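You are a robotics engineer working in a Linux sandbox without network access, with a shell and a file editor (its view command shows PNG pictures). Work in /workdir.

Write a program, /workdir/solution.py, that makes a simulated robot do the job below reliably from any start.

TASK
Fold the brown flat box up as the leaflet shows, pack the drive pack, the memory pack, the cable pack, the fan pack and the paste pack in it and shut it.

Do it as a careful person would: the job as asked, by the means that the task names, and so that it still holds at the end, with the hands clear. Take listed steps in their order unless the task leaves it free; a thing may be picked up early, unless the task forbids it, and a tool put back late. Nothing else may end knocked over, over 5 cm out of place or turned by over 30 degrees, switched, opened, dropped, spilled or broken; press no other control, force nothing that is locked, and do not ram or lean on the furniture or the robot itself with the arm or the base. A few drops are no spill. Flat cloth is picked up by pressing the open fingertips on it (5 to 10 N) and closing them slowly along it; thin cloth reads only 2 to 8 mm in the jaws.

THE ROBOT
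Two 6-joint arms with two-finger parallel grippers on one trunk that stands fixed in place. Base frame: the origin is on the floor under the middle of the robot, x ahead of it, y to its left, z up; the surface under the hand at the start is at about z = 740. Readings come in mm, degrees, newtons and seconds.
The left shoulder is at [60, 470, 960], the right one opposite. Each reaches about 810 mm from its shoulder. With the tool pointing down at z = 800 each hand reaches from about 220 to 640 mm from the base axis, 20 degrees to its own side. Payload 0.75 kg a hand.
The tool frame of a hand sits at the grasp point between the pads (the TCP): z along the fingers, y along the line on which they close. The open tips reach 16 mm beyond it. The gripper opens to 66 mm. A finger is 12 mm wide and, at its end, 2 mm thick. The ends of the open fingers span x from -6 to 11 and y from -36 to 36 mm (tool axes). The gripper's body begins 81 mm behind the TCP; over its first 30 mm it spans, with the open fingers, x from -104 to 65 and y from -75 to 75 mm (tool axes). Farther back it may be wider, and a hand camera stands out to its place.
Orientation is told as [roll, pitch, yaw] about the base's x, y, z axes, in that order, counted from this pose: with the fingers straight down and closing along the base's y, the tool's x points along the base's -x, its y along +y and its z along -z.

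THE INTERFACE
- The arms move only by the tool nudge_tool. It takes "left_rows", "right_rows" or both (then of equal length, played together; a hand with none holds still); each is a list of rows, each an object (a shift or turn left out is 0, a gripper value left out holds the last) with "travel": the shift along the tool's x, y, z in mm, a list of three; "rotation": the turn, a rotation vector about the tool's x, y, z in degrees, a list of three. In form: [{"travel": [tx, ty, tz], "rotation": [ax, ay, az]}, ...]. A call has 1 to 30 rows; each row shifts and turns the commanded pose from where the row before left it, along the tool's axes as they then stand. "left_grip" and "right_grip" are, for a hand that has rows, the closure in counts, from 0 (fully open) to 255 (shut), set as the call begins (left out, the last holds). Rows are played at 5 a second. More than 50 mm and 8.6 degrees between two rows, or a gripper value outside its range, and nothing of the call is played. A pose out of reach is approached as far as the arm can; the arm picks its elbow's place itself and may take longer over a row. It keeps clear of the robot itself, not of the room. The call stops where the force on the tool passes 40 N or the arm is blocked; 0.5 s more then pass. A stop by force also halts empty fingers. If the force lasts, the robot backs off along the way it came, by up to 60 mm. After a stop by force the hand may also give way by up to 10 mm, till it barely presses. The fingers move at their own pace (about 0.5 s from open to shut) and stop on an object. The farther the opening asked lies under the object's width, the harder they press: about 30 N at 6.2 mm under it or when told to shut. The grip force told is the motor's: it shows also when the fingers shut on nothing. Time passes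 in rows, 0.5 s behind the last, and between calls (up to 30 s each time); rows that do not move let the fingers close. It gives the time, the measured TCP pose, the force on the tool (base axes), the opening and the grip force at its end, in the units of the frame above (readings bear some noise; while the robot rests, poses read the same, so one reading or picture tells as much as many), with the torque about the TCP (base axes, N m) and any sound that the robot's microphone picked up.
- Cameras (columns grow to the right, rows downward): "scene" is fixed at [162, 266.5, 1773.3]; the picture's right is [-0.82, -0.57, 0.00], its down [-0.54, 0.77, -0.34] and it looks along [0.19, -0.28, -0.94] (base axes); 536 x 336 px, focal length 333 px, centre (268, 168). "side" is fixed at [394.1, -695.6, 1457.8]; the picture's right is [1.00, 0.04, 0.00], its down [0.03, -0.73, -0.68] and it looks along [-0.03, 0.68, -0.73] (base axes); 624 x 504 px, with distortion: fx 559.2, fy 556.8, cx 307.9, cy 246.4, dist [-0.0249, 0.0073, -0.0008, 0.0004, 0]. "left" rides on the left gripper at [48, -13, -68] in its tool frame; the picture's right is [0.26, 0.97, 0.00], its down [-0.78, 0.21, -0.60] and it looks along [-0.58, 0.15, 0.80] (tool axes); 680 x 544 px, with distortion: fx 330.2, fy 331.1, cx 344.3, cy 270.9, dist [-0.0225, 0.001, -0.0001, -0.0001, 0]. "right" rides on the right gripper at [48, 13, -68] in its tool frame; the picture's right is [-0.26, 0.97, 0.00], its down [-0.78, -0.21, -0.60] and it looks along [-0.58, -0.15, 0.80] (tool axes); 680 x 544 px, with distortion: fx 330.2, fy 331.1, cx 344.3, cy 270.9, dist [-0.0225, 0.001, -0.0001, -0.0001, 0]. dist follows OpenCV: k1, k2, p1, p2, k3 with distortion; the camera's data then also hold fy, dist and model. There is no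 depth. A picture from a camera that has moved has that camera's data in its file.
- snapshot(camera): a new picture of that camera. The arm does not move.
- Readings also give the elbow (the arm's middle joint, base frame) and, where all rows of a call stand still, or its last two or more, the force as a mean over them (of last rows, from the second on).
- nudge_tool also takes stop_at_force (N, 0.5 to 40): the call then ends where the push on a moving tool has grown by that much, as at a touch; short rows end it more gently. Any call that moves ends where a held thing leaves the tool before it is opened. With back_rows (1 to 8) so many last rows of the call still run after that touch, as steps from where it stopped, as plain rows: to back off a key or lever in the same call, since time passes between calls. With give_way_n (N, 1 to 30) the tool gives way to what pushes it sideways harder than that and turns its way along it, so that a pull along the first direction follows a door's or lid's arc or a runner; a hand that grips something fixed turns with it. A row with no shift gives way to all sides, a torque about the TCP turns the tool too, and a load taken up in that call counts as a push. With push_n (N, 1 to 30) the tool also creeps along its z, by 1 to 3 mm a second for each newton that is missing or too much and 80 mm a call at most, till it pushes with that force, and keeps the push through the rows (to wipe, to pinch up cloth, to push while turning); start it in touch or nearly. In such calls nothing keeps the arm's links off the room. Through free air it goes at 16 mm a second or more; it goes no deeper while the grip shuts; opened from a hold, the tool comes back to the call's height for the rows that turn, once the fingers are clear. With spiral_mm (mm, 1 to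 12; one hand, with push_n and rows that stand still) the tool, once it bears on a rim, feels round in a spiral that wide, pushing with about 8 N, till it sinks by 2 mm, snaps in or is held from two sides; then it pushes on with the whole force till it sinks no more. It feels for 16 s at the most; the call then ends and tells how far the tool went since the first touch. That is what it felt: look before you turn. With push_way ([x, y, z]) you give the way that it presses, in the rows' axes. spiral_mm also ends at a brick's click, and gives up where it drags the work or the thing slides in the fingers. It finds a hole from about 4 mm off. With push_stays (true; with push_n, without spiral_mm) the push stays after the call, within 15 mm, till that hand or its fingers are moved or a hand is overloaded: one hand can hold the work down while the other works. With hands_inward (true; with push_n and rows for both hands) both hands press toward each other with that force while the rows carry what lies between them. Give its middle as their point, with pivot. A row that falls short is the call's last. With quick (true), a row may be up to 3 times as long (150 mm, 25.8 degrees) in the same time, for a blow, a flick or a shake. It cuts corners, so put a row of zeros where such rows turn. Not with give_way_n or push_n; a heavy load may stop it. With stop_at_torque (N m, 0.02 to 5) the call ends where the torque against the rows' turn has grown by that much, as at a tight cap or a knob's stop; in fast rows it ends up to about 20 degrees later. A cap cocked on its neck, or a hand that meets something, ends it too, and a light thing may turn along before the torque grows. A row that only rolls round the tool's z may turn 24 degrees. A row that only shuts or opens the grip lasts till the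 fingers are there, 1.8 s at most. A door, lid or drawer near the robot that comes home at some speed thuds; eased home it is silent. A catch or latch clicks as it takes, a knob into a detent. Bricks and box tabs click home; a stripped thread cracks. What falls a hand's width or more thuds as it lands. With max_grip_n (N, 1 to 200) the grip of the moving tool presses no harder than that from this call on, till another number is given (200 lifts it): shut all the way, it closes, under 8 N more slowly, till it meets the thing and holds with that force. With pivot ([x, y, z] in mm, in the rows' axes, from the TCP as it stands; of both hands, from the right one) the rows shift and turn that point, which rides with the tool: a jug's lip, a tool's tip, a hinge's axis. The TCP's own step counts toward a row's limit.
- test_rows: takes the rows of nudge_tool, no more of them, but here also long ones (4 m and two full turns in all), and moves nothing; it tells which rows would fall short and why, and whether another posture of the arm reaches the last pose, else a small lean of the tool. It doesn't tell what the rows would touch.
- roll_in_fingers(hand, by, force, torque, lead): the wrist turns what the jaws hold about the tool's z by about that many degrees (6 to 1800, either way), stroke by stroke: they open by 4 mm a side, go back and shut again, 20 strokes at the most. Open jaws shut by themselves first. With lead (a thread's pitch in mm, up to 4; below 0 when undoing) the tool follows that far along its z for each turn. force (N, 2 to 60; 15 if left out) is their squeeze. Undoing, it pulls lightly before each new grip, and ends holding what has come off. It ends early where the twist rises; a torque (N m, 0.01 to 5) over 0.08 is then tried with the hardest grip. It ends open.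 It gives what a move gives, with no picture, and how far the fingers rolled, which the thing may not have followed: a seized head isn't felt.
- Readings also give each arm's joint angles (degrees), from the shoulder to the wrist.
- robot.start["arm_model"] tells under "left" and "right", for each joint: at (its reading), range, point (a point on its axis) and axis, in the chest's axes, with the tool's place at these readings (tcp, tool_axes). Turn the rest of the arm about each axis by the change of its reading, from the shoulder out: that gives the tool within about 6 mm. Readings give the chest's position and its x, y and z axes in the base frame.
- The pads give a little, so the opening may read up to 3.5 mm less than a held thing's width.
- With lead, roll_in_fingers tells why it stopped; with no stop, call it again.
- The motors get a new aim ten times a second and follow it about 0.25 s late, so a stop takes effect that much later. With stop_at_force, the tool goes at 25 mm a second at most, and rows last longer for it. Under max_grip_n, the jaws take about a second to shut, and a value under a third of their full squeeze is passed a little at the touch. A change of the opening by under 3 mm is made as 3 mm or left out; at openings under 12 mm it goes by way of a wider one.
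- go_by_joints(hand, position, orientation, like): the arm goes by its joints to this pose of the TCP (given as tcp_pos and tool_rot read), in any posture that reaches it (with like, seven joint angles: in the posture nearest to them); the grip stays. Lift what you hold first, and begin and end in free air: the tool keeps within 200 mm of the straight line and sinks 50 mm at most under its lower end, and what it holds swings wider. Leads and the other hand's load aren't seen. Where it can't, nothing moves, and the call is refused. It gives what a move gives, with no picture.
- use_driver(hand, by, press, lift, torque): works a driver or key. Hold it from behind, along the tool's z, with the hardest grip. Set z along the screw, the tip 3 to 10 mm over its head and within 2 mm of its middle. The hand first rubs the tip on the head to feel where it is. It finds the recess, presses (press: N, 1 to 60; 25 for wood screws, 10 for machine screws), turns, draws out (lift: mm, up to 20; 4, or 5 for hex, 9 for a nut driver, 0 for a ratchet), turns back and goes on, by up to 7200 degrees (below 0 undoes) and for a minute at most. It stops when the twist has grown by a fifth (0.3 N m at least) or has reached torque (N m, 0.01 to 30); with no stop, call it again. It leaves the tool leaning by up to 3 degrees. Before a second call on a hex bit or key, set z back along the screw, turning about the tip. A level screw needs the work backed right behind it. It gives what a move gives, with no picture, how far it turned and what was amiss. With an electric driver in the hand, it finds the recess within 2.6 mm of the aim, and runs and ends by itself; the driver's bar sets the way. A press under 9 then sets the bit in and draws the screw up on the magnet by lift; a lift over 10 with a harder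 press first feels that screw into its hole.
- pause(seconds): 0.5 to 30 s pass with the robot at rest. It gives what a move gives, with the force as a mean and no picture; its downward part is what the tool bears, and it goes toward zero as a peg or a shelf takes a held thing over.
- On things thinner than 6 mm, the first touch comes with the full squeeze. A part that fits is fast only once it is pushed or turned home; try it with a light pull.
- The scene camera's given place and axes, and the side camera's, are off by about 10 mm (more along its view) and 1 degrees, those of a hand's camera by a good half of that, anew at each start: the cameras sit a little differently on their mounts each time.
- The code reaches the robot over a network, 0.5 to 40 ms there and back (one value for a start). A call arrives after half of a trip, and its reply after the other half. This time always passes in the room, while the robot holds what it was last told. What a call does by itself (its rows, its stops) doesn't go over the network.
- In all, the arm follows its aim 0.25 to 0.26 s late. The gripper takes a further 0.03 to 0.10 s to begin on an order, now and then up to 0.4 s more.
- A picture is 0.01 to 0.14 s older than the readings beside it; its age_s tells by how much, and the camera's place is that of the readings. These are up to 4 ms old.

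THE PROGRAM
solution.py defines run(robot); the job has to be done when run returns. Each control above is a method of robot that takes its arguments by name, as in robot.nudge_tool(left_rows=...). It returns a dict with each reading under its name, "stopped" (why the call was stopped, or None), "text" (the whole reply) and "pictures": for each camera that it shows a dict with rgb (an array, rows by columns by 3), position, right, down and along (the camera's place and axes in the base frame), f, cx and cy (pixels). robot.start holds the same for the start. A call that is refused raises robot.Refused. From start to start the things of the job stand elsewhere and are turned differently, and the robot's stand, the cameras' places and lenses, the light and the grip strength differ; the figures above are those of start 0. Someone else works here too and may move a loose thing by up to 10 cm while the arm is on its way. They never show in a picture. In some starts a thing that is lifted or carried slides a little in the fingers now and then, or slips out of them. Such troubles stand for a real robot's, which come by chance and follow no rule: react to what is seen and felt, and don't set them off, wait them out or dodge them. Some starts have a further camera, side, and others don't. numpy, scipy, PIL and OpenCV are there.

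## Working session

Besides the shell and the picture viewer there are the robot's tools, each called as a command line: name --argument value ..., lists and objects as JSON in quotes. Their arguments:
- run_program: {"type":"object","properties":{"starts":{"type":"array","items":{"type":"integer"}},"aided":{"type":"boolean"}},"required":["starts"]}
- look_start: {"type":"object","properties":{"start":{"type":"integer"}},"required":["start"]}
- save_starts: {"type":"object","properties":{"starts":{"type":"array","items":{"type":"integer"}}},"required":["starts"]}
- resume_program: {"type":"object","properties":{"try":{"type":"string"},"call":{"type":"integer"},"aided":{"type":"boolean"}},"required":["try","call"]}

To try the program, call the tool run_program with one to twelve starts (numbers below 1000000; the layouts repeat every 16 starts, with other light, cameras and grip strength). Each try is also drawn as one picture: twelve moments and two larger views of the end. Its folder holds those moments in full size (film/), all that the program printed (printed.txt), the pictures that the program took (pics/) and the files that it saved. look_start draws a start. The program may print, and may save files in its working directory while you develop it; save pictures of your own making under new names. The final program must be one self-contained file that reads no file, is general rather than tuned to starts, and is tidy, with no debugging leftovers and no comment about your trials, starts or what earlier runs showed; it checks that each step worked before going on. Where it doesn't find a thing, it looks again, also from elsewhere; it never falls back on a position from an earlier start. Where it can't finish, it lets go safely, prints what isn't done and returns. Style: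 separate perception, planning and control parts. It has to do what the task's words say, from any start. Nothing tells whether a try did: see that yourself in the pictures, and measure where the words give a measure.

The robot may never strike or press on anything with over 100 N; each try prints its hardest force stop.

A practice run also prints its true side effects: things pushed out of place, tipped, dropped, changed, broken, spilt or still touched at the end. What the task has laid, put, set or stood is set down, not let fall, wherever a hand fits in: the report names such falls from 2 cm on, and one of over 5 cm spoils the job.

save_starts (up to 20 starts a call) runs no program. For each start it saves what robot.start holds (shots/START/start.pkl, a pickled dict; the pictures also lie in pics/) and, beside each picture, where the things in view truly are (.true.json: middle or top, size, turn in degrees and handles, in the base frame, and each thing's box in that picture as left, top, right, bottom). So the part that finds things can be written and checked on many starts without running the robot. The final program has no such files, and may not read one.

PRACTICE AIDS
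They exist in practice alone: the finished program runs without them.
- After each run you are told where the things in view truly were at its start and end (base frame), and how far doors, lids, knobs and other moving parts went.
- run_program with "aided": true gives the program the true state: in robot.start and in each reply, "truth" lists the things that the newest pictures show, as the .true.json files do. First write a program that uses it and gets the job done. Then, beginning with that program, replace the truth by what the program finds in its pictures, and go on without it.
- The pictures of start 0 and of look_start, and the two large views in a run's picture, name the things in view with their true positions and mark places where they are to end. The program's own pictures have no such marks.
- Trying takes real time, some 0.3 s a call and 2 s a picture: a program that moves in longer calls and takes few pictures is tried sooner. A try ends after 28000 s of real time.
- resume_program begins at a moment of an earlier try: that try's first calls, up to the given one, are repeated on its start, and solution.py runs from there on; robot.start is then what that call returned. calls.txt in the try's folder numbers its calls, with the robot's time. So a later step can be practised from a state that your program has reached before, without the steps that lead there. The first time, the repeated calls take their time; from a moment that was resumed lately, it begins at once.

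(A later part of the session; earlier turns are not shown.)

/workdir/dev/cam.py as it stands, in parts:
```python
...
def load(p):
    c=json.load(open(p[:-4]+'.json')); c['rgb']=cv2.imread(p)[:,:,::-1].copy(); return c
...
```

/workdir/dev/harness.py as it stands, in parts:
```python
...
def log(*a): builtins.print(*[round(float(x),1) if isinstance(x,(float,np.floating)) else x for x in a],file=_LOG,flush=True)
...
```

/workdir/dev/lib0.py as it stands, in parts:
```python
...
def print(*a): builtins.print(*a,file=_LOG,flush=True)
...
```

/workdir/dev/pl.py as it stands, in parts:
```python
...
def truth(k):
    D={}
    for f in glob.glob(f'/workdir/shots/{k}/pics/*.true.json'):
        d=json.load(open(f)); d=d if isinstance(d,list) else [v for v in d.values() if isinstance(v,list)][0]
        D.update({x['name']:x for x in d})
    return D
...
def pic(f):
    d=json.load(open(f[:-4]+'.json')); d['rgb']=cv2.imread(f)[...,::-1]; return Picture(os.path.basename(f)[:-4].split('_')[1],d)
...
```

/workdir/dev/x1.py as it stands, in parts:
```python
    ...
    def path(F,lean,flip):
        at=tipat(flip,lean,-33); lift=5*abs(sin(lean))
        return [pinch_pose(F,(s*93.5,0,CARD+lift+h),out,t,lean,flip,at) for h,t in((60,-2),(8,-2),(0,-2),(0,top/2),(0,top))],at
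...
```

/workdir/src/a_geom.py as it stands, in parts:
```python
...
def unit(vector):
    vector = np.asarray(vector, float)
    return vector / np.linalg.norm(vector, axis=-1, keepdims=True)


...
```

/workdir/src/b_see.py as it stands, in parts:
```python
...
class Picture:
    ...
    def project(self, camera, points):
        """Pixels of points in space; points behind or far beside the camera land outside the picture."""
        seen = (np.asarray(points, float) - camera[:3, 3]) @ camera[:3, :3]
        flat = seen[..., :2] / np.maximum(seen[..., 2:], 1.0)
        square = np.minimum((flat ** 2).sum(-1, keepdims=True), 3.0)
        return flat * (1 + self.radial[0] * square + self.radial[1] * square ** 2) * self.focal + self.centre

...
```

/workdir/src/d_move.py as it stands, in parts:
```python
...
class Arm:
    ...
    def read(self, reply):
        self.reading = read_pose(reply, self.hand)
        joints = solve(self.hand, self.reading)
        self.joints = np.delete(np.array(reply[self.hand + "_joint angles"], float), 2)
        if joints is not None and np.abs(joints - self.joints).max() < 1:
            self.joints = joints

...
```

```bash
cd /workdir && cat dev/harness.py dev/go.sh dev/mk.py dev/lg.sh dev/pl.py dev/dry.py dev/fm.py
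```

```text
import pickle,base64,builtins,copy,traceback
np.set_printoptions(precision=1,suppress=True,linewidth=200)
_LOG=open('log.txt','w')
def log(*a): builtins.print(*[round(float(x),1) if isinstance(x,(float,np.floating)) else x for x in a],file=_LOG,flush=True)
_SH={'brown flat box ':'','left ':'-','right ':'+','front ':'f','back ':'b','lid wing':'wing','lid flap':'flap',' ':''}
def _short(n):
    for a,c in _SH.items(): n=n.replace(a,c)
    return n
class Spy:
    def __init__(s,r,n=0): s.r=r; s.start=r.start; s.Refused=r.Refused; s.n=n; s.truth=r.start.get('truth'); s.clock=0; s.pics=0
    def __getattr__(s,k):
        def f(**kw):
            o=getattr(s.r,k)(**kw); s.n+=1; s.truth=o.get('truth',s.truth); s.clock=o.get('clock',s.clock)
            if k!='snapshot':
                ex=[l[:230] for l in o['text'].split('\n') if not l.startswith(('clock','left_','right_','chest','left joints','right joints','stops so far'))]
                if ex: log('  !!',s.n,ex)
            else: s.pics+=1
            return o
        return f
SPY=None;JOB=None
def T(tag='',only=None):
    if not SPY.truth: log(f'[{SPY.n}]',tag); return {}
    D={t['name']:t for t in SPY.truth}; x=D.get('brown flat box')
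    log(f'[{SPY.n}]',tag,(*map(round,x['centre']),round(x['yaw']),x['tilt']) if x else None,' '.join(f"{_short(n)}={t['now']:.0f}" for n,t in sorted(D.items()) if 'now' in t and abs(t['now'])>.5))
    return D
def S(h,at=TIP):
    a=JOB.arms[h]; F=JOB.scene.frame; r=JOB.arms.reply
    log('     ',h[0],'tip',apply(inverse(F)@a.pose,at),'err',F[:3,:3].T@(apply(a.pose,at)-apply(a.goal,at)),'rot',F[:3,:3].T@rotation_vector(a.pose[:3,:3]@a.goal[:3,:3].T),'F',np.round(F[:3,:3].T@r[h+'_force']).astype(int),'w',r[h+'_grip_width'],r[h+'_gripper_force'])
def TF():
    x={t['name']:t for t in SPY.truth or []}.get('brown flat box'); return JOB.scene.frame if x is None else box_frame(*x['centre'][:2],x['yaw'])
def N(tag,plan,hinge):
    h=plan.hand; A=JOB.arms; H=TF()@inverse(JOB.scene.frame)@hinge; t=apply(inverse(H)@A[h].pose,A[h].contact); f=H[:3,:3].T@A.reply[h+'_force']
    T('%s tip(r%.0f,%.0f° y%.0f) F%.0f,%.0f w%.0f/%.0f |'%(tag,np.hypot(t[0],t[2]),math.degrees(math.atan2(t[2],t[0])),t[1],f[0],f[2],A.opening(h),A.reply[h+'_gripper_force']))
def B(tag=''):
    s=JOB.scene; log('      est',tag,s.place,' '.join(f'{n}={a:.0f}' for n,a in s.angles.items() if abs(a)>1))
def CK(name):
    JOB.arms.robot=None; pickle.dump((SPY.n,_state(JOB)),open(f'ck_{name}.pkl','wb')); JOB.arms.robot=SPY; log('CK',name,SPY.n,'t',SPY.clock,'pics',SPY.pics)
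def _state(j):
    return dict(job={k:v for k,v in vars(j).items() if k not in('scene','arms')},scene=vars(j.scene),arms={k:v for k,v in vars(j.arms).items() if k not in('scene','robot','arm')},arm={h:{k:v for k,v in vars(j.arms[h]).items() if k!='scene'} for h in HANDS})
def begin(robot):
    global SPY,JOB
    if RESUME is None:
        SPY=Spy(robot); JOB=Job(SPY); return JOB
    n,st=pickle.loads(base64.b64decode(RESUME)); SPY=Spy(robot,n); j=JOB=Job.__new__(Job); vars(j).update(st['job'])
    j.scene=Scene.__new__(Scene); vars(j.scene).update(st['scene']); j.arms=Arms.__new__(Arms); vars(j.arms).update(st['arms'],scene=j.scene,robot=SPY,arm={})
    for h in HANDS: a=j.arms.arm[h]=Arm(h,j.scene); vars(a).update(st['arm'][h])
    return j
def run(robot):
    j=begin(robot)
    try: main(j)
    except Exception: log(traceback.format_exc()[-900:])
def verbose(j):
    mv=j.arms.move
    def m(paths,*a,**k):
        r=mv(paths,*a,**k); A=j.arms; F=TF(); R=F[:3,:3].T; o=[]
        if k.get('free'): return r
        for h in paths:
            a=A[h]; p=apply(a.pose,a.contact)
            o.append('%s tip%s err%s want%s F%s'%(h[0],*[str(np.round(x).astype(int).tolist()).replace(' ','') for x in(apply(inverse(F),p),R@(p-apply(a.goal,a.contact)),R@a.force,-R@A.reply[h+'_force'])]))
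        T(' '.join(o)); return r
    j.arms.move=m
_TN={'left side':'side-','right side':'side+','left front ear':'front ear-','right front ear':'front ear+','left back ear':'back ear-','right back ear':'back ear+','front wall':'front','wall top':'ridge','inner wall':'inner','back wall':'back','lid':'lid','lid flap':'flap','left lid wing':'wing-','right lid wing':'wing+'}
def true_angles():
    return {_TN[t['name'][15:]]:t['now'] for t in SPY.truth or [] if 'now' in t and t['name'][15:] in _TN}
def sync():
    for n,a in true_angles().items(): JOB.scene.expect_angle(n,a,2)
def todo(j,planner,do,*a):
    p=planner(j.scene,*a)
    if p is None: log('noplan',planner.__name__,a); return
    log('>>',planner.__name__,*a); do(p,*a); j.look_at_box(p.hand,'scene'); B('after'); T('done'); sync()
#!/bin/bash
# go.sh start xN.py [run ck]: build, dry-run; a failed dry run leaves a solution.py that stops at once
cd /workdir/dev; s=$1; shift; python3 mk.py "$@" || { echo "(" > ../solution.py; exit; }
o=$(python3 dry.py $((s%16)) 2>&1); if echo "$o" | grep -q -E 'Error|Traceback|File "'; then echo "$o" | tail -12 | cut -c1-200; echo "(" > ../solution.py; else echo "$o" | grep -E 'DRY|noplan|FAIL' | sort | uniq -c | head -5; echo built; fi
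import sys,glob,base64,pickle
src=''.join(open(f).read() for f in sorted(glob.glob('/workdir/src/[a-y]_*.py')))
R=None
if len(sys.argv)>2:
    d=glob.glob(f'/workdir/runs/{sys.argv[2]}*/')[0]; raw=open(d+f'ck_{sys.argv[3]}.pkl','rb').read(); R=base64.b64encode(raw); print('resume',d,pickle.loads(raw)[0])
out=src+open('/workdir/dev/harness.py').read()+f'\nRESUME={R!r}\n'+open('/workdir/dev/'+sys.argv[1]).read()
compile(out,'solution.py','exec'); open('/workdir/solution.py','w').write(out)
#!/bin/bash
# print the log of the newest n runs
for d in $(ls -dt /workdir/runs/*/ | head -${1:-1} | sort); do echo "== $d"; cat $d/log.txt; done
import sys,pickle,glob,os
os.chdir('/tmp'); exec(''.join(open(f).read() for f in sorted(glob.glob('/workdir/src/[a-y]_*.py'))))
np.set_printoptions(precision=0,suppress=True,linewidth=200)
st=pickle.load(open('/workdir/shots/5/start.pkl','rb')); sc=Scene(st)
import json,time
def truth(k):
    D={}
    for f in glob.glob(f'/workdir/shots/{k}/pics/*.true.json'):
        d=json.load(open(f)); d=d if isinstance(d,list) else [v for v in d.values() if isinstance(v,list)][0]
        D.update({x['name']:x for x in d})
    return D
def why(space,hand,pose,opening=66):
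    j=solve(hand,pose)
    if j is None: return 'far'
    own=balls(hand,pose,j,opening); m={'jnt%d'%np.minimum(j-JOINT_RANGE[0],JOINT_RANGE[1]-j).argmin():2*min((j-JOINT_RANGE[0]).min(),(JOINT_RANGE[1]-j).min()),'str':.8*(j[2]-STRETCHED),
      'tab':3*((own[FINGERS:,2]-own[FINGERS:,3]).min()-TABLE-4),'stand':(np.maximum(own[:,0]-PLATFORM_X,own[:,2]-PLATFORM_Z)-own[:,3]).min()-16}
    if space.things is not None: d=space.things.query(own[:,:3])[0]-own[:,3]; m['thing%d'%d.argmin()]=2*(d.min()-3)
    k=min(m,key=m.get); return '%s %.0f'%(k,m[k])
def show(p,space=None):
    if p is None: print(None); return
    space=space or Space(sc)
    for q in (p,getattr(p,'hold',None)):
        if q is not None: print(' ',q.hand,'room %.0f pen %.0f'%(q.room,q.penalty),vars(q.scoop) if hasattr(q,'scoop') else '','lean %.0f'%math.degrees(math.acos(-q.poses[0][2,2])),[why(space,q.hand,x,q.opening) for x in q.poses])
def loadck(run,name):
    d=glob.glob(f'/workdir/runs/{run}*/')[0]; n,s=pickle.load(open(d+f'ck_{name}.pkl','rb')); vars(sc).update(s['scene']); return d
def pic(f):
    d=json.load(open(f[:-4]+'.json')); d['rgb']=cv2.imread(f)[...,::-1]; return Picture(os.path.basename(f)[:-4].split('_')[1],d)
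def rect(p,frame,u,v,z,k=6,grid=10):
    U,V=np.meshgrid(np.arange(*u,1/k),np.arange(v[1],v[0],-1/k)); px=p.project(sc.camera(p),apply(frame,np.stack([U,V,np.full(U.shape,z)],-1))).astype(np.float32)
    im=cv2.remap(p.rgb[...,::-1].copy(),px[...,0],px[...,1],cv2.INTER_CUBIC); im=(255*(np.clip(im,0,255)/255)**.6).astype(np.uint8)
    for a in range(int(np.ceil(u[0]/grid))*grid,int(u[1]),grid): x=int((a-u[0])*k); cv2.line(im,(x,0),(x,8),(0,255,255)); cv2.putText(im,str(a),(x-10,20),0,.35,(0,255,255))
    for a in range(int(np.ceil(v[0]/grid))*grid,int(v[1]),grid): y=int((v[1]-a)*k); cv2.line(im,(0,y),(8,y),(0,255,255)); cv2.putText(im,str(a),(10,y+4),0,.35,(0,255,255))
    return im
"""dry.py [start]: run solution.py against a perfect kinematic robot whose pictures show the program's own belief"""
import sys,os,pickle,numpy as np,cv2
os.makedirs('/tmp/dry',exist_ok=True); os.chdir('/tmp/dry')
G={'__name__':'sol'}; exec(compile(open('/workdir/solution.py').read(),'solution.py','exec'),G)
from scipy.spatial.transform import Rotation as Rot
st=pickle.load(open(f'/workdir/shots/{sys.argv[1] if len(sys.argv)>1 else 5}/start.pkl','rb'))
class Fake:
    class Refused(Exception): pass
    def __init__(s):
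        s.start=st; s.P={h:G['read_pose'](st,h) for h in G['HANDS']}; s.w={h:66. for h in s.P}; s.t=0; s.sync=G['RESUME'] is not None
        s.M={h:G['inverse'](s.P[h])@G['Picture'](h,st['pictures'][h]).given for h in s.P}
    def fix(s):
        if s.sync:
            s.sync=False; A=pickle.loads(G['base64'].b64decode(G['RESUME']))[1]
            for h in s.P: s.P[h]=A['arm'][h]['aim'].copy(); s.w[h]=A['arms']['reply'][h+'_grip_width']
    def q(s,h):
        q=G['solve'](h,s.P[h]); return q+G['SAG']-G['STICTION']*G['JOB'].arms[h].way
    def truth(s):
        p=G['JOB'].scene.place; return [{'name':'brown flat box','centre':[p[0],p[1],741],'yaw':p[2],'tilt':0}]
    def reply(s):
        r={'clock':s.t,'text':'clock','stopped':None,'truth':s.truth()}
        for h in s.P:
            q=s.q(h); P=G['forward'](h,q)[0]
            r.update({h+'_tcp_pos':P[:3,3].tolist(),h+'_tool_rot':Rot.from_matrix(P[:3,:3]@G['TOOL_AT_ZERO']).as_euler('xyz',degrees=True).tolist(),h+'_force':[0,0,0],h+'_wrist_torque':[0,0,0],h+'_grip_width':s.w[h],h+'_gripper_force':0,h+'_joint angles':np.insert(q,2,0).tolist()})
        return r
    def nudge_tool(s,**k):
        s.fix()
        for h in s.P:
            for r in k.get(h+'_rows',[]):
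                assert np.linalg.norm(r['travel'])<=50 and np.linalg.norm(r['rotation'])<=8.6
                s.P[h]=G['nudged'](s.P[h],np.r_[r['travel'],r['rotation']]); q=G['solve'](h,s.P[h])
                if q is None or (q<G['JOINT_RANGE'][0]-5).any() or (q>G['JOINT_RANGE'][1]+5).any(): G['log']('DRY: row out of range',h,q)
            if h+'_grip' in k:
                w=66*(1-k[h+'_grip']/255); s.w[h]=w if w>1 else G.get('DRYW',lambda w:1.5)(s.w[h])
        s.t+=.5+.2*max(len(k.get(h+'_rows',[])) for h in s.P); return s.reply()
    def go_by_joints(s,hand,position,orientation,like=None):
        s.fix(); s.P[hand]=G['read_pose']({hand+'_tcp_pos':position,hand+'_tool_rot':orientation},hand); s.t+=2; return s.reply()
    def pause(s,seconds): s.fix(); s.t+=seconds; return s.reply()
    def snapshot(s,camera):
        s.fix(); d=dict(st['pictures'][camera]); sc=G['JOB'].scene
        if camera in s.P:
            C=G['forward'](camera,s.q(camera))[0]@s.M[camera]; d.update(position=C[:3,3],right=C[:3,0],down=C[:3,1],along=C[:3,2])
        if camera in s.P or 'scene' in sc.tones:
            p=G['Picture'](camera,d); m=G['draw_solids'](p,sc.camera(p),sc.solids()); t,c=sc.tones.get(camera,(-.12,.15))
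            col=lambda f:np.array([100+155*f,100,100-155*f]); d['rgb']=np.where(m[...,None]>0,col(c),col(t)).astype(np.uint8)
        return {'pictures':{camera:d},'text':''}
G['run'](Fake()); G['_LOG'].close(); L=open('log.txt').read().split('\n')
print('\n'.join(l for l in L if len(sys.argv)>2 or not l.startswith(('     ','[','cal ')) or 'File' in l))
"""fm.py 'expr' state xs ys yaws : feasibility map; expr uses sc"""
exec(open('/workdir/dev/pl.py').read())
from multiprocessing import Pool
TRAY=CREASES[:3]+['side+','side-','front ear+','front ear-','back ear+','back ear-']
STATES={'flat':{}, 'half':{'side+':28,'side-':50},'sides':{'side+':82,'side-':82},'ears':{'side+':82,'side-':82,**{k:80 for k in CREASES if 'ear' in k}},'tray':{k:90 for k in TRAY}}
STATES['wings']={**STATES['tray'],'wing+':87,'wing-':87}; STATES['all']={**STATES['wings'],'flap':87}
def one(a):
    expr,state,place=a; sc.mean[33:]=0; sc.expect_place(place)
    for k,v in STATES[state].items(): sc.expect_angle(k,v)
    p=eval(expr)
    return '  . ' if p is None else '%s%3d'%(p.hand[0],getattr(p,'worth',p.score))
if __name__=='__main__':
    state,xs,ys,yaws=sys.argv[1],*map(eval,sys.argv[2:5])
    with Pool(2) as P:
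        for expr in sys.argv[5:]:
            t=time.time(); print(expr,'y',ys,'| yaw',yaws)
            for x in xs:
                r=P.map(one,[(expr,state,(x,y,yaw)) for yaw in yaws for y in ys],1); n=len(ys); print(x,' | '.join(' '.join(r[i*n:i*n+n]) for i in range(len(yaws))))
            print('  %.1f s each'%((time.time()-t)*2/len(xs)/len(ys)/len(yaws)))
```

View /workdir/v/b.png

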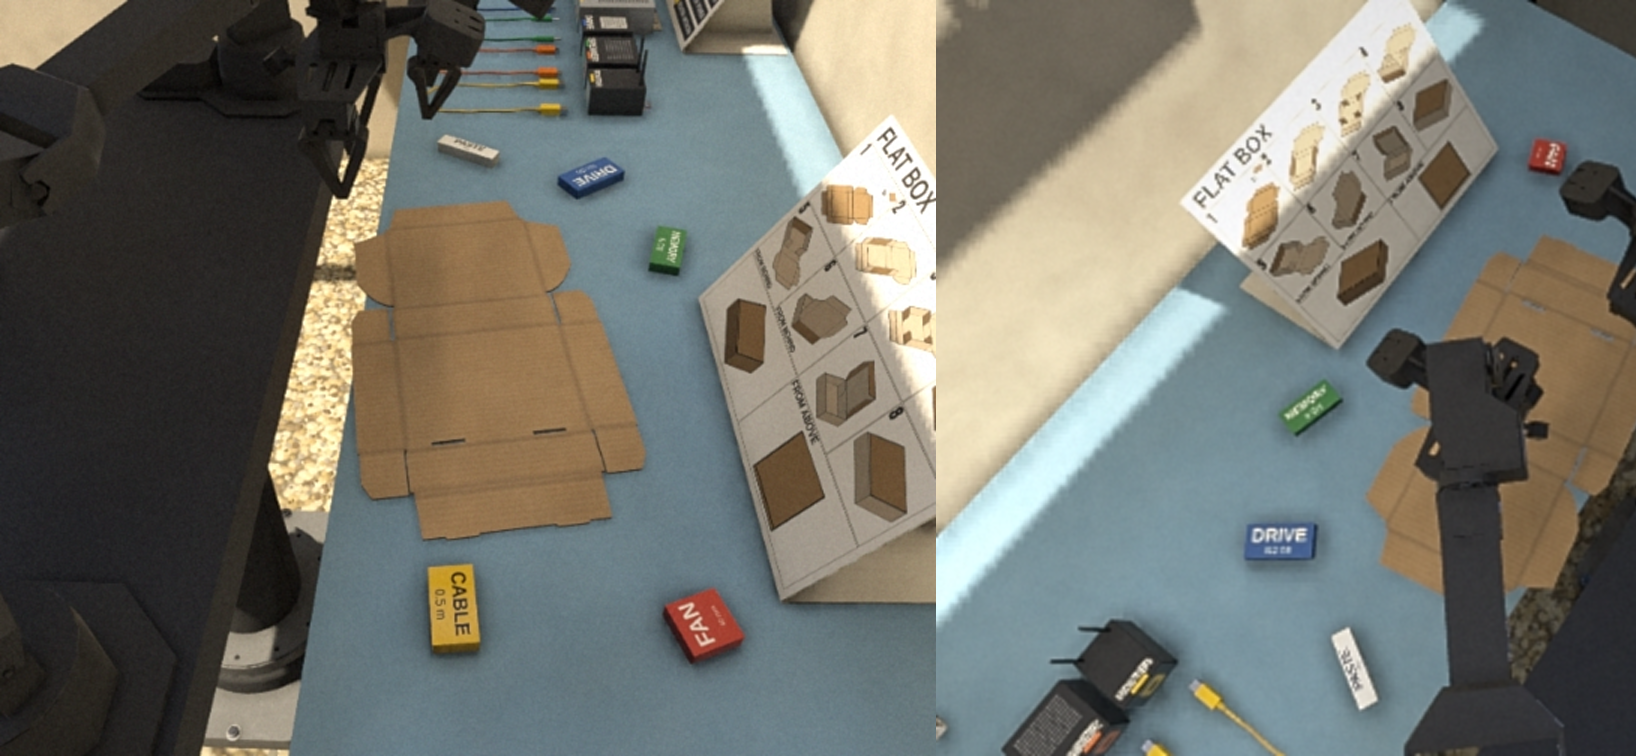

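```bash
cd /workdir && ls shots/0 shots/0/pics && python3 -c "
import json
d=json.load(open('shots/0/pics/000_scene.true.json'))
print(type(d), d.keys() if isinstance(d,dict) else '')
d=d if isinstance(d,list) else [v for v in d.values() if isinstance(v,list)][0]
for x in d: print(x)
"; cat /tmp/c.py
```

```text
shots/0:
pics
start.pkl

shots/0/pics:
000_left.json
000_left.png
000_left.true.json
000_right.json
000_right.png
000_right.true.json
000_scene.json
000_scene.png
000_scene.true.json
000_side.json
000_side.png
000_side.true.json
<class 'dict'> dict_keys(['time_s', 'things'])
{'name': 'brown flat box', 'centre': [399.0, -46.0, 741.0], 'size': [203.0, 173.0, 3.0], 'yaw': 10.0, 'tilt': 0, 'foot_top_z': [740.0, 743.0], 'box': [243, 130, 309, 199]}
{'name': 'drive pack', 'centre': [545.0, 363.0, 748.0], 'size': [46.0, 90.0, 17.0], 'yaw': 126.0, 'tilt': 0, 'foot_top_z': [740.0, 757.0], 'box': [137, 232, 170, 249]}
{'name': 'brown flat box inside', 'top': [399.0, -44.0, 743.0], 'size': [176.0, 136.0], 'yaw': 10.0}
{'name': 'memory pack', 'centre': [636.0, 197.0, 748.0], 'size': [40.0, 82.0, 16.0], 'yaw': 166.0, 'tilt': 0, 'foot_top_z': [740.0, 756.0], 'box': [152, 168, 181, 194]}
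{'name': 'cable pack', 'centre': [371.0, -332.0, 749.0], 'size': [42.0, 78.0, 18.0], 'yaw': -174.0, 'tilt': 0, 'foot_top_z': [740.0, 758.0]}
{'name': 'fan pack', 'centre': [598.0, -342.0, 749.0], 'size': [52.0, 52.0, 18.0], 'yaw': 22.0, 'tilt': 0, 'foot_top_z': [740.0, 758.0], 'box': [263, 62, 280, 78]}
{'name': 'paste pack', 'centre': [362.0, 427.0, 749.0], 'size': [24.0, 96.0, 18.0], 'yaw': -118.0, 'tilt': 0, 'foot_top_z': [740.0, 758.0], 'box': [176, 279, 198, 315]}
{'name': 'brown flat box lid', 'centre': [362.0, 172.0, 741.0], 'moves': 'turns', 'axis': [0.99, 0.17, 0.0], 'pivot': [376.0, 92.0, 741.0], 'now': 0.0, 'shut_open': [90.0, 0.0], 'box': [200, 197, 280, 263]}
{'name': 'brown flat box back wall', 'centre': [380.0, 66.0, 741.0], 'moves': 'turns', 'axis': [0.99, 0.17, 0.0], 'pivot': [384.0, 39.0, 741.0], 'now': -0.0, 'shut_open': [90.0, 0.0], 'box': [261, 187, 288, 214]}
{'name': 'brown flat box left lid wing', 'centre': [245.0, 156.0, 741.0], 'handles': [[227.0, 165.0, 741.0]], 'moves': 'turns', 'axis': [-0.17, 0.99, 0.0], 'pivot': [266.0, 156.0, 741.0], 'now': 0.0, 'shut_open': [90.0, 0.0], 'box': [258, 216, 286, 262]}
{'name': 'brown flat box left back ear', 'centre': [254.0, 44.0, 741.0], 'handles': [[260.0, 68.0, 741.0]], 'moves': 'turns', 'axis': [0.99, 0.17, 0.0], 'pivot': [258.0, 14.0, 741.0], 'now': 0.0, 'shut_open': [90.0, 0.0], 'box': [282, 198, 303, 220]}
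{'name': 'brown flat box lid flap', 'centre': [344.0, 274.0, 741.0], 'handles': [[342.0, 289.0, 741.0]], 'moves': 'turns', 'axis': [0.99, 0.17, 0.0], 'pivot': [348.0, 252.0, 741.0], 'now': 0.0, 'shut_open': [90.0, 0.0], 'box': [197, 236, 255, 265]}
{'name': 'brown flat box right lid wing', 'centre': [477.0, 195.0, 741.0], 'handles': [[491.0, 210.0, 741.0]], 'moves': 'turns', 'axis': [0.17, -0.99, 0.0], 'pivot': [457.0, 189.0, 741.0], 'now': 0.0, 'shut_open': [90.0, 0.0], 'box': [191, 189, 220, 232]}
{'name': 'brown flat box left side', 'centre': [273.0, -67.0, 741.0], 'moves': 'turns', 'axis': [-0.17, 0.99, 0.0], 'pivot': [299.0, -63.0, 741.0], 'now': 0.0, 'shut_open': [90.0, 0.0], 'box': [289, 153, 324, 205]}
{'name': 'brown flat box right back ear', 'centre': [506.0, 87.0, 741.0], 'handles': [[498.0, 108.0, 741.0]], 'moves': 'turns', 'axis': [0.99, 0.17, 0.0], 'pivot': [512.0, 58.0, 741.0], 'now': 0.0, 'shut_open': [90.0, 0.0], 'box': [211, 172, 220, 187]}
{'name': 'brown flat box left front ear', 'centre': [292.0, -178.0, 741.0], 'handles': [[306.0, -199.0, 741.0]], 'moves': 'turns', 'axis': [-0.99, -0.17, 0.0], 'pivot': [286.0, -150.0, 741.0], 'now': -0.0, 'shut_open': [90.0, 0.0], 'box': [310, 142, 328, 159]}
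exec(open('/workdir/dev/pl.py').read())
np.set_printoptions(precision=2)
R={}
for k in range(16):
    for cam in ('scene','left','right'):
        p=pic(f'/workdir/shots/{k}/pics/000_{cam}.png'); th=json.load(open(f'/workdir/shots/{k}/pics/000_{cam}.true.json'))['things']
        L=np.log(p.rgb+4); ch=np.stack([L[...,0]-L[...,1],L[...,2]-L[...,1]],-1)
        for t in th:
            if not (t['name'].endswith('pack') or t['name']=='brown flat box'): continue
            key=[q for q in t if 'box' in q or 'pix' in q][0]; l,tp,r,b=t[key]
            if l<5 or tp<5 or r>p.size[0]-5 or b>p.size[1]-5: continue
            cx,cy=(l+r)//2,(tp+b)//2; m=np.zeros(p.size[::-1],np.uint8); cv2.ellipse(m,(int(cx),int(cy)),(int((r-l)*.25)+1,int((b-tp)*.25)+1),0,0,360,1,-1)
            g=np.zeros_like(m); d=(r-l+b-tp)//5+2; g[max(int(tp-d),0):int(b+d),max(int(l-d),0):int(r+d)]=1; g[int(tp):int(b),int(l):int(r)]=0
            blue=(g>0)&(ch[...,1]-ch[...,0]>.2)&(p.rgb.max(2)>50)
            if blue.sum()<.4*g.sum() or np.median(p.rgb.max(2)[m>0])<50: continue
            tc=np.median(ch[blue],0); 
            R.setdefault(t['name'],[]).append([*(np.median(ch[m>0],0)-tc),np.median(L[...,1][m>0])-np.median(L[...,1][blue]),*tc,cam!='scene'])
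for n,v in R.items():
    v=np.array(v); print(n,len(v),'p5',np.percentile(v,5,0)[:5],'med',np.median(v,0)[:5],'p95',np.percentile(v,95,0)[:5])
import pickle; pickle.dump(R,open('/tmp/col.pkl','wb'))
im=np.full((800,1000,3),255,np.uint8); C={'drive':(255,0,0),'memory':(0,160,0),'cable':(0,200,220),'fan':(0,0,255),'paste':(0,0,0),'brown':(30,90,160)}
P=lambda a,b:(int(400+a*250),int(300-b*250))
for a in np.arange(-1.5,2.5,.5): cv2.line(im,P(a,-2),P(a,1.2),(220,220,220)); cv2.line(im,P(-1.6,a-.5),P(2.4,a-.5),(220,220,220))
cv2.drawMarker(im,P(0,0),(200,150,0))
for n,v in R.items():
    for r in v: cv2.circle(im,P(*r[:2]),4,C[n.split()[0]],-1 if r[5] else 1)
cv2.imwrite('/workdir/v/a.png',im)
```

```bash
cd /workdir && sed -i "s/            key=\[q for q in t if 'box' in q or 'pix' in q\]\[0\]; l,tp,r,b=t\[key\]/            if 'box' not in t: continue\n            l,tp,r,b=t['box']/" /tmp/c.py && python3 /tmp/c.py; python3 - <<'E'
exec(open('/workdir/dev/pl.py').read())
for k in range(16):
    D=truth(k); print(k, [ (n.split()[0],*map(int,D[n]['centre'][:2]),int(D[n]['yaw'])) for n in sorted(D) if n.endswith('pack')], [n for n in D if not n.endswith('pack') and not n.startswith('brown')])
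E
```

```text
drive pack 28 p5 [-0.28  0.1  -0.69 -0.24  0.05] med [-0.05  0.2  -0.24 -0.2   0.11] p95 [ 0.07  0.36 -0.02 -0.16  0.13]
memory pack 28 p5 [-0.37 -0.5  -0.4  -0.23  0.05] med [-0.2  -0.36 -0.02 -0.2   0.1 ] p95 [-0.09 -0.19  0.24 -0.16  0.13]
fan pack 30 p5 [ 0.67 -0.25 -0.59 -0.26  0.08] med [ 0.9  -0.01 -0.42 -0.21  0.13] p95 [ 1.06  0.12 -0.08 -0.16  0.18]
paste pack 27 p5 [ 0.15 -0.16 -0.47 -0.22  0.05] med [ 0.2  -0.12  0.12 -0.19  0.1 ] p95 [ 0.23 -0.08  0.37 -0.16  0.12]
cable pack 26 p5 [ 0.35 -1.31  0.02 -0.27  0.08] med [ 0.4  -1.06  0.15 -0.21  0.13] p95 [ 0.41 -0.5   0.57 -0.17  0.17]
0 [('cable', 371, -332, -174), ('drive', 545, 363, 126), ('fan', 598, -342, 22), ('memory', 636, 197, 166), ('paste', 362, 427, -118)] []
1 [('cable', 481, -332, -141), ('drive', 428, 339, -74), ('fan', 430, -488, 110), ('memory', 293, 329, -3), ('paste', 575, 380, -101)] []
2 [('cable', 361, -408, 10), ('drive', 643, 300, -166), ('fan', 404, -291, -44), ('memory', 615, 477, -153), ('paste', 498, 493, -42)] []
3 [('cable', 495, -413, 92), ('drive', 537, 287, -121), ('fan', 388, -441, -61), ('memory', 330, 287, -91), ('paste', 354, 369, -84)] []
4 [('cable', 511, -416, 41), ('drive', 498, 401, -138), ('fan', 403, -420, 151), ('memory', 316, 278, -121), ('paste', 371, 415, 127)] []
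5 [('cable', 466, -355, 71), ('drive', 571, 293, -98), ('fan', 361, -370, 34), ('memory', 321, 487, -166), ('paste', 540, 454, -137)] []
6 [('cable', 493, -406, -56), ('drive', 554, 373, -143), ('fan', 496, -537, -150), ('memory', 371, 205, -64), ('paste', 387, 316, -53)] []
7 [('cable', 607, -329, -16), ('drive', 583, 351, -17), ('fan', 461, -379, -83), ('memory', 423, 327, -133), ('paste', 405, 466, 15)] []
8 [('cable', 556, -413, -145), ('drive', 522, 290, 39), ('fan', 308, -421, -56), ('memory', 402, 283, 128), ('paste', 374, 406, -126)] []
9 [('cable', 449, -309, -64), ('drive', 336, 301, 61), ('fan', 292, -436, -108), ('memory', 304, 440, -161), ('paste', 483, 374, 91)] []
10 [('cable', 417, -312, -65), ('drive', 549, 376, -85), ('fan', 313, -335, 57), ('memory', 345, 483, 148), ('paste', 476, 483, -65)] []
11 [('cable', 426, -483, 119), ('drive', 473, 266, 30), ('fan', 308, -436, -84), ('memory', 289, 230, 35), ('paste', 448, 412, 78)] []
12 [('cable', 494, -427, 166), ('drive', 395, 388, -70), ('fan', 357, -381, -12), ('memory', 558, 321, 99), ('paste', 448, 538, -42)] []
13 [('cable', 526, -467, 130), ('drive', 549, 269, 71), ('fan', 375, -380, 14), ('memory', 262, 401, -110), ('paste', 463, 424, -145)] []
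14 [('cable', 678, -376, -105), ('drive', 555, 237, 166), ('fan', 430, -530, 98), ('memory', 425, 242, -132), ('paste', 465, 352, -80)] []
15 [('cable', 561, -376, -34), ('drive', 450, 342, -125), ('fan', 298, -350, -119), ('memory', 512, 554, -124), ('paste', 466, 464, -94)] []
```

```bash
cd /workdir && cat > dev/top.py <<'E'
exec(open('/workdir/dev/pl.py').read())
def top(p,cam=None,cell=4,z=740,x=(150,900),y=(-750,750)):
    Yg,Xg=np.meshgrid(np.arange(y[1],y[0],-cell),np.arange(x[1],x[0],-cell))
    px=p.project(p.given if cam is None else cam,np.stack([Xg,Yg,np.full(Xg.shape,z)],-1)).astype(np.float32)
    im=cv2.remap(p.rgb[...,::-1].copy(),px[...,0],px[...,1],cv2.INTER_LINEAR); return (255*(np.clip(im,0,255)/255)**.7).astype(np.uint8)
E
python3 - <<'E'
exec(open('/workdir/dev/top.py').read())
ims=[]
for k in range(16):
    im=top(pic(f'/workdir/shots/{k}/pics/000_scene.png')); cv2.putText(im,str(k),(5,20),0,.7,(0,255,255),2); ims.append(im)
cv2.imwrite('/workdir/v/a.png',np.vstack([np.hstack(ims[i:i+4]) for i in range(0,16,4)]))
for k in range(16):
    d=json.load(open(f'/workdir/shots/{k}/pics/000_scene.json')); print(k,np.array(d['position']),np.array(d['along'])*100,d['f'],pic(f'/workdir/shots/{k}/pics/000_scene.png').size, os.path.exists(f'/workdir/shots/{k}/pics/000_side.json'))
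E
```

```text
0 [ 162.  266. 1773.] [ 19. -28. -94.] 333.2 [536 336] True
1 [ -11. -247. 2148.] [ 36.  15. -92.] 461.6 [536 336] True
2 [ -40.  234. 2183.] [ 34. -17. -92.] 461.6 [536 336] True
3 [ 167. -349. 1778.] [ 17.  30. -94.] 352.5 [536 336] True
4 [ 576.  155. 1857.] [-21.  -9. -97.] 368.7 [536 336] True
5 [ 168.  -53. 1833.] [ 24.  14. -96.] 371.8 [536 336] True
6 [ 156. -105. 1865.] [ 26.   4. -97.] 461.6 [536 336] True
7 [  53.  142. 2128.] [ 33.  -4. -94.] 461.6 [536 336] True
8 [ 217.  205. 1829.] [ 22. -23. -95.] 324.3 [536 336] True
9 [  62.   15. 1813.] [ 32.  -1. -95.] 461.6 [536 336] True
10 [ 494. -178. 1809.] [-17.  24. -96.] 308.9 [536 336] True
11 [ 187. -221. 1830.] [ 24.  14. -96.] 399.1 [536 336] True
12 [ 706.  112. 1894.] [-30.  -6. -95.] 398.2 [536 336] True
13 [ 182.   50. 1879.] [ 13.  -2. -99.] 354.9 [536 336] True
14 [ 157.   80. 1820.] [ 30. -11. -95.] 345.7 [536 336] True
15 [ 164.  232. 1879.] [ 25. -15. -96.] 344.2 [536 336] True
```

View /workdir/v/a.png

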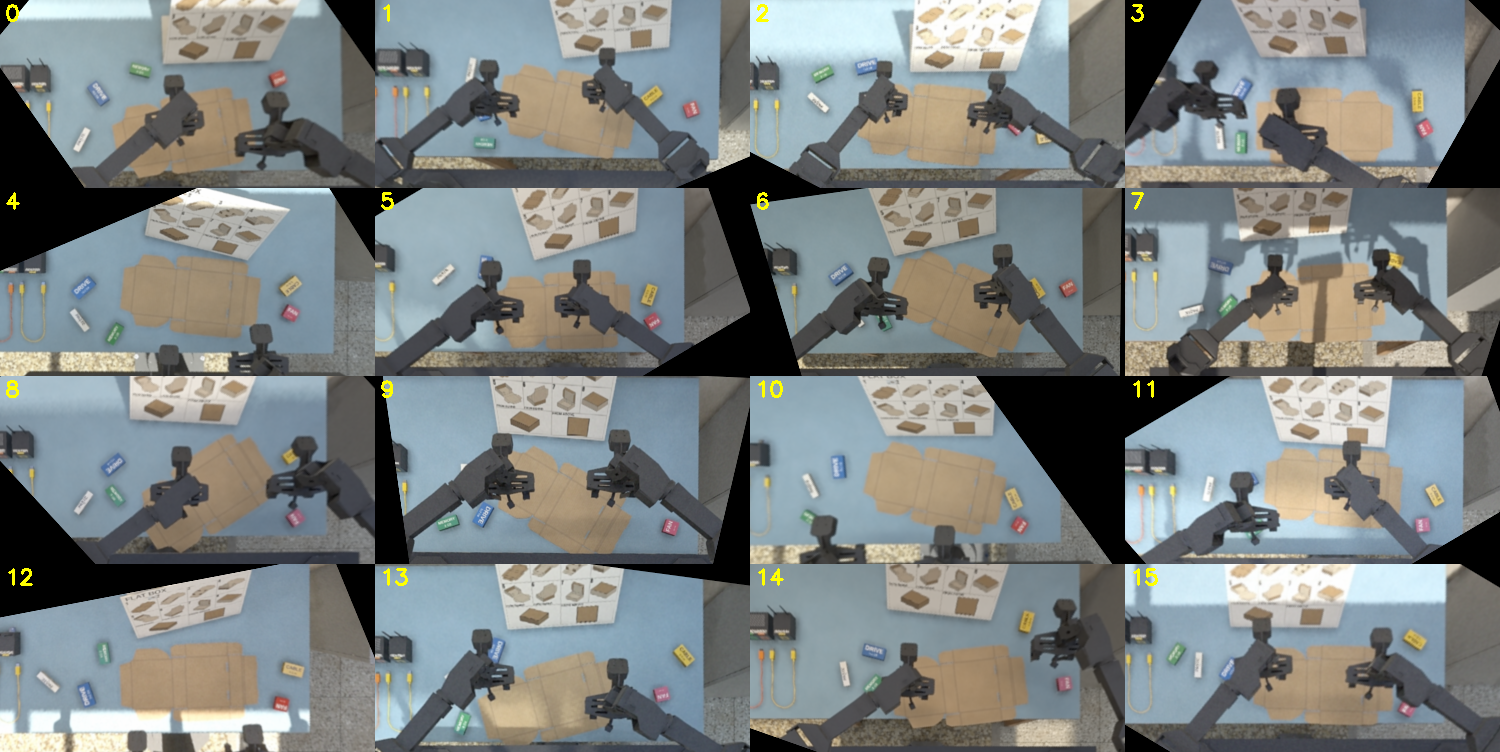

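```bash
cd /workdir && cat > /tmp/c.py <<'E'
exec(open('/workdir/dev/pl.py').read())
np.set_printoptions(precision=2)
R={}; tiles={}
for k in range(16):
    for cam in ('scene','left','right'):
        p=pic(f'/workdir/shots/{k}/pics/000_{cam}.png'); th=json.load(open(f'/workdir/shots/{k}/pics/000_{cam}.true.json'))['things']
        L=np.log(p.rgb+4); ch=np.stack([L[...,0]-L[...,1],L[...,2]-L[...,1]],-1)
        for t in th:
            if not (t['name'].endswith('pack') or t['name']=='brown flat box') or 'box' not in t: continue
            l,tp,r,b=t['box']
            if l<2 or tp<2 or r>p.size[0]-2 or b>p.size[1]-2: continue
            cx,cy=(l+r)//2,(tp+b)//2; m=np.zeros(p.size[::-1],np.uint8); cv2.ellipse(m,(int(cx),int(cy)),(int((r-l)*.45)+1,int((b-tp)*.45)+1),0,0,360,1,-1)
            g=np.zeros_like(m); d=(r-l+b-tp)//5+2; g[max(int(tp-d),0):int(b+d),max(int(l-d),0):int(r+d)]=1; g[int(tp):int(b),int(l):int(r)]=0
            blue=(g>0)&(ch[...,1]-ch[...,0]>.1)&(p.rgb.max(2)>50)
            if blue.sum()<.25*g.sum() or np.median(p.rgb.max(2)[m>0])<50: continue
            tc=np.median(ch[blue],0); v=ch[m>0]-tc; n=np.linalg.norm(v,axis=1); lo,hi=np.percentile(n,(60,85)); s=(n>=lo)&(n<=hi)
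            R.setdefault(t['name'],[]).append([*np.median(v[s],0),np.median(L.max(2)[m>0][s])-np.median(L.max(2)[blue]),*tc,cam!='scene'])
            if t['name']!='brown flat box':
                h=int(max(r-l,b-tp)*.75); c=cv2.getRectSubPix(p.rgb[...,::-1].astype(np.uint8),(2*h,2*h),(float(cx),float(cy))); tiles.setdefault(t['name'],[]).append(cv2.resize(c,(50,50)))
for n,v in R.items():
    v=np.array(v); print(n,len(v),'p5',np.percentile(v,5,0)[:5],'med',np.median(v,0)[:5],'p95',np.percentile(v,95,0)[:5])
im=np.full((700,1500,3),255,np.uint8); C={'drive':(255,0,0),'memory':(0,160,0),'cable':(0,200,220),'fan':(0,0,255),'paste':(0,0,0),'brown':(30,90,160)}
P=lambda a,b:(int(400+a*250),int(200-b*250))
for a in np.arange(-1.5,2.5,.5): cv2.line(im,P(a,-2),P(a,1.2),(220,220,220)); cv2.line(im,P(-1.6,a-.5),P(2.4,a-.5),(220,220,220))
cv2.drawMarker(im,P(0,0),(200,150,0))
for n,v in R.items():
    for r in v: cv2.circle(im,P(*r[:2]),4,C[n.split()[0]],-1 if r[5] else 1)
rows=[np.hstack((v+[v[0]*0]*30)[:30]) for v in tiles.values()]
cv2.imwrite('/workdir/v/a.png',np.vstack([im[:650]]+rows))
E
python3 /tmp/c.py; python3 - <<'E'
exec(open('/workdir/dev/pl.py').read())
s=pic('/workdir/shots/0/pics/000_side.png'); c=pic('/workdir/shots/0/pics/000_scene.png')
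def ray(p,px):
    d=np.r_[(np.array(px)-p.centre)/p.focal,1]; return p.given[:3,3],unit(p.given[:3,:3]@d)
def onz(p,px,z=740):
    o,d=ray(p,px); return o+d*(z-o[2])/d[2]
print(onz(s,(700/1.5,298/1.5)),onz(s,(780/1.5,600/1.5)))
for z in (900,950,1000,1050): print(z,onz(s,(890/1.5,117/1.5),z))
E
```

```text
drive pack 30 p5 [-0.31  0.21 -0.38 -0.24  0.04] med [-0.18  0.3  -0.11 -0.2   0.1 ] p95 [-0.04  0.38  0.01 -0.16  0.13]
memory pack 29 p5 [-0.46 -0.59 -0.36 -0.23  0.04] med [-0.34 -0.38 -0.23 -0.2   0.1 ] p95 [-0.17 -0.22 -0.01 -0.16  0.13]
fan pack 30 p5 [ 0.79 -0.27  0.   -0.26  0.07] med [ 0.98  0.04  0.12 -0.21  0.13] p95 [ 1.12  0.15  0.19 -0.15  0.18]
paste pack 29 p5 [ 0.17 -0.17 -0.3  -0.22  0.04] med [ 0.21 -0.13  0.27 -0.19  0.09] p95 [ 0.23 -0.1   0.45 -0.16  0.12]
cable pack 27 p5 [ 0.36 -1.36  0.11 -0.26  0.07] med [ 0.4  -1.08  0.27 -0.21  0.13] p95 [ 0.41 -0.54  0.41 -0.15  0.17]
brown flat box 15 p5 [ 0.36 -0.44 -0.15 -0.24  0.09] med [ 0.4  -0.42  0.05 -0.21  0.12] p95 [ 0.41 -0.36  0.13 -0.18  0.14]
[667. 109. 740.] [ 676. -310.  740.]
900 [900. 283. 900.]
950 [855. 195. 950.]
1000 [ 809.  107. 1000.]
1050 [ 764.   19. 1050.]
```

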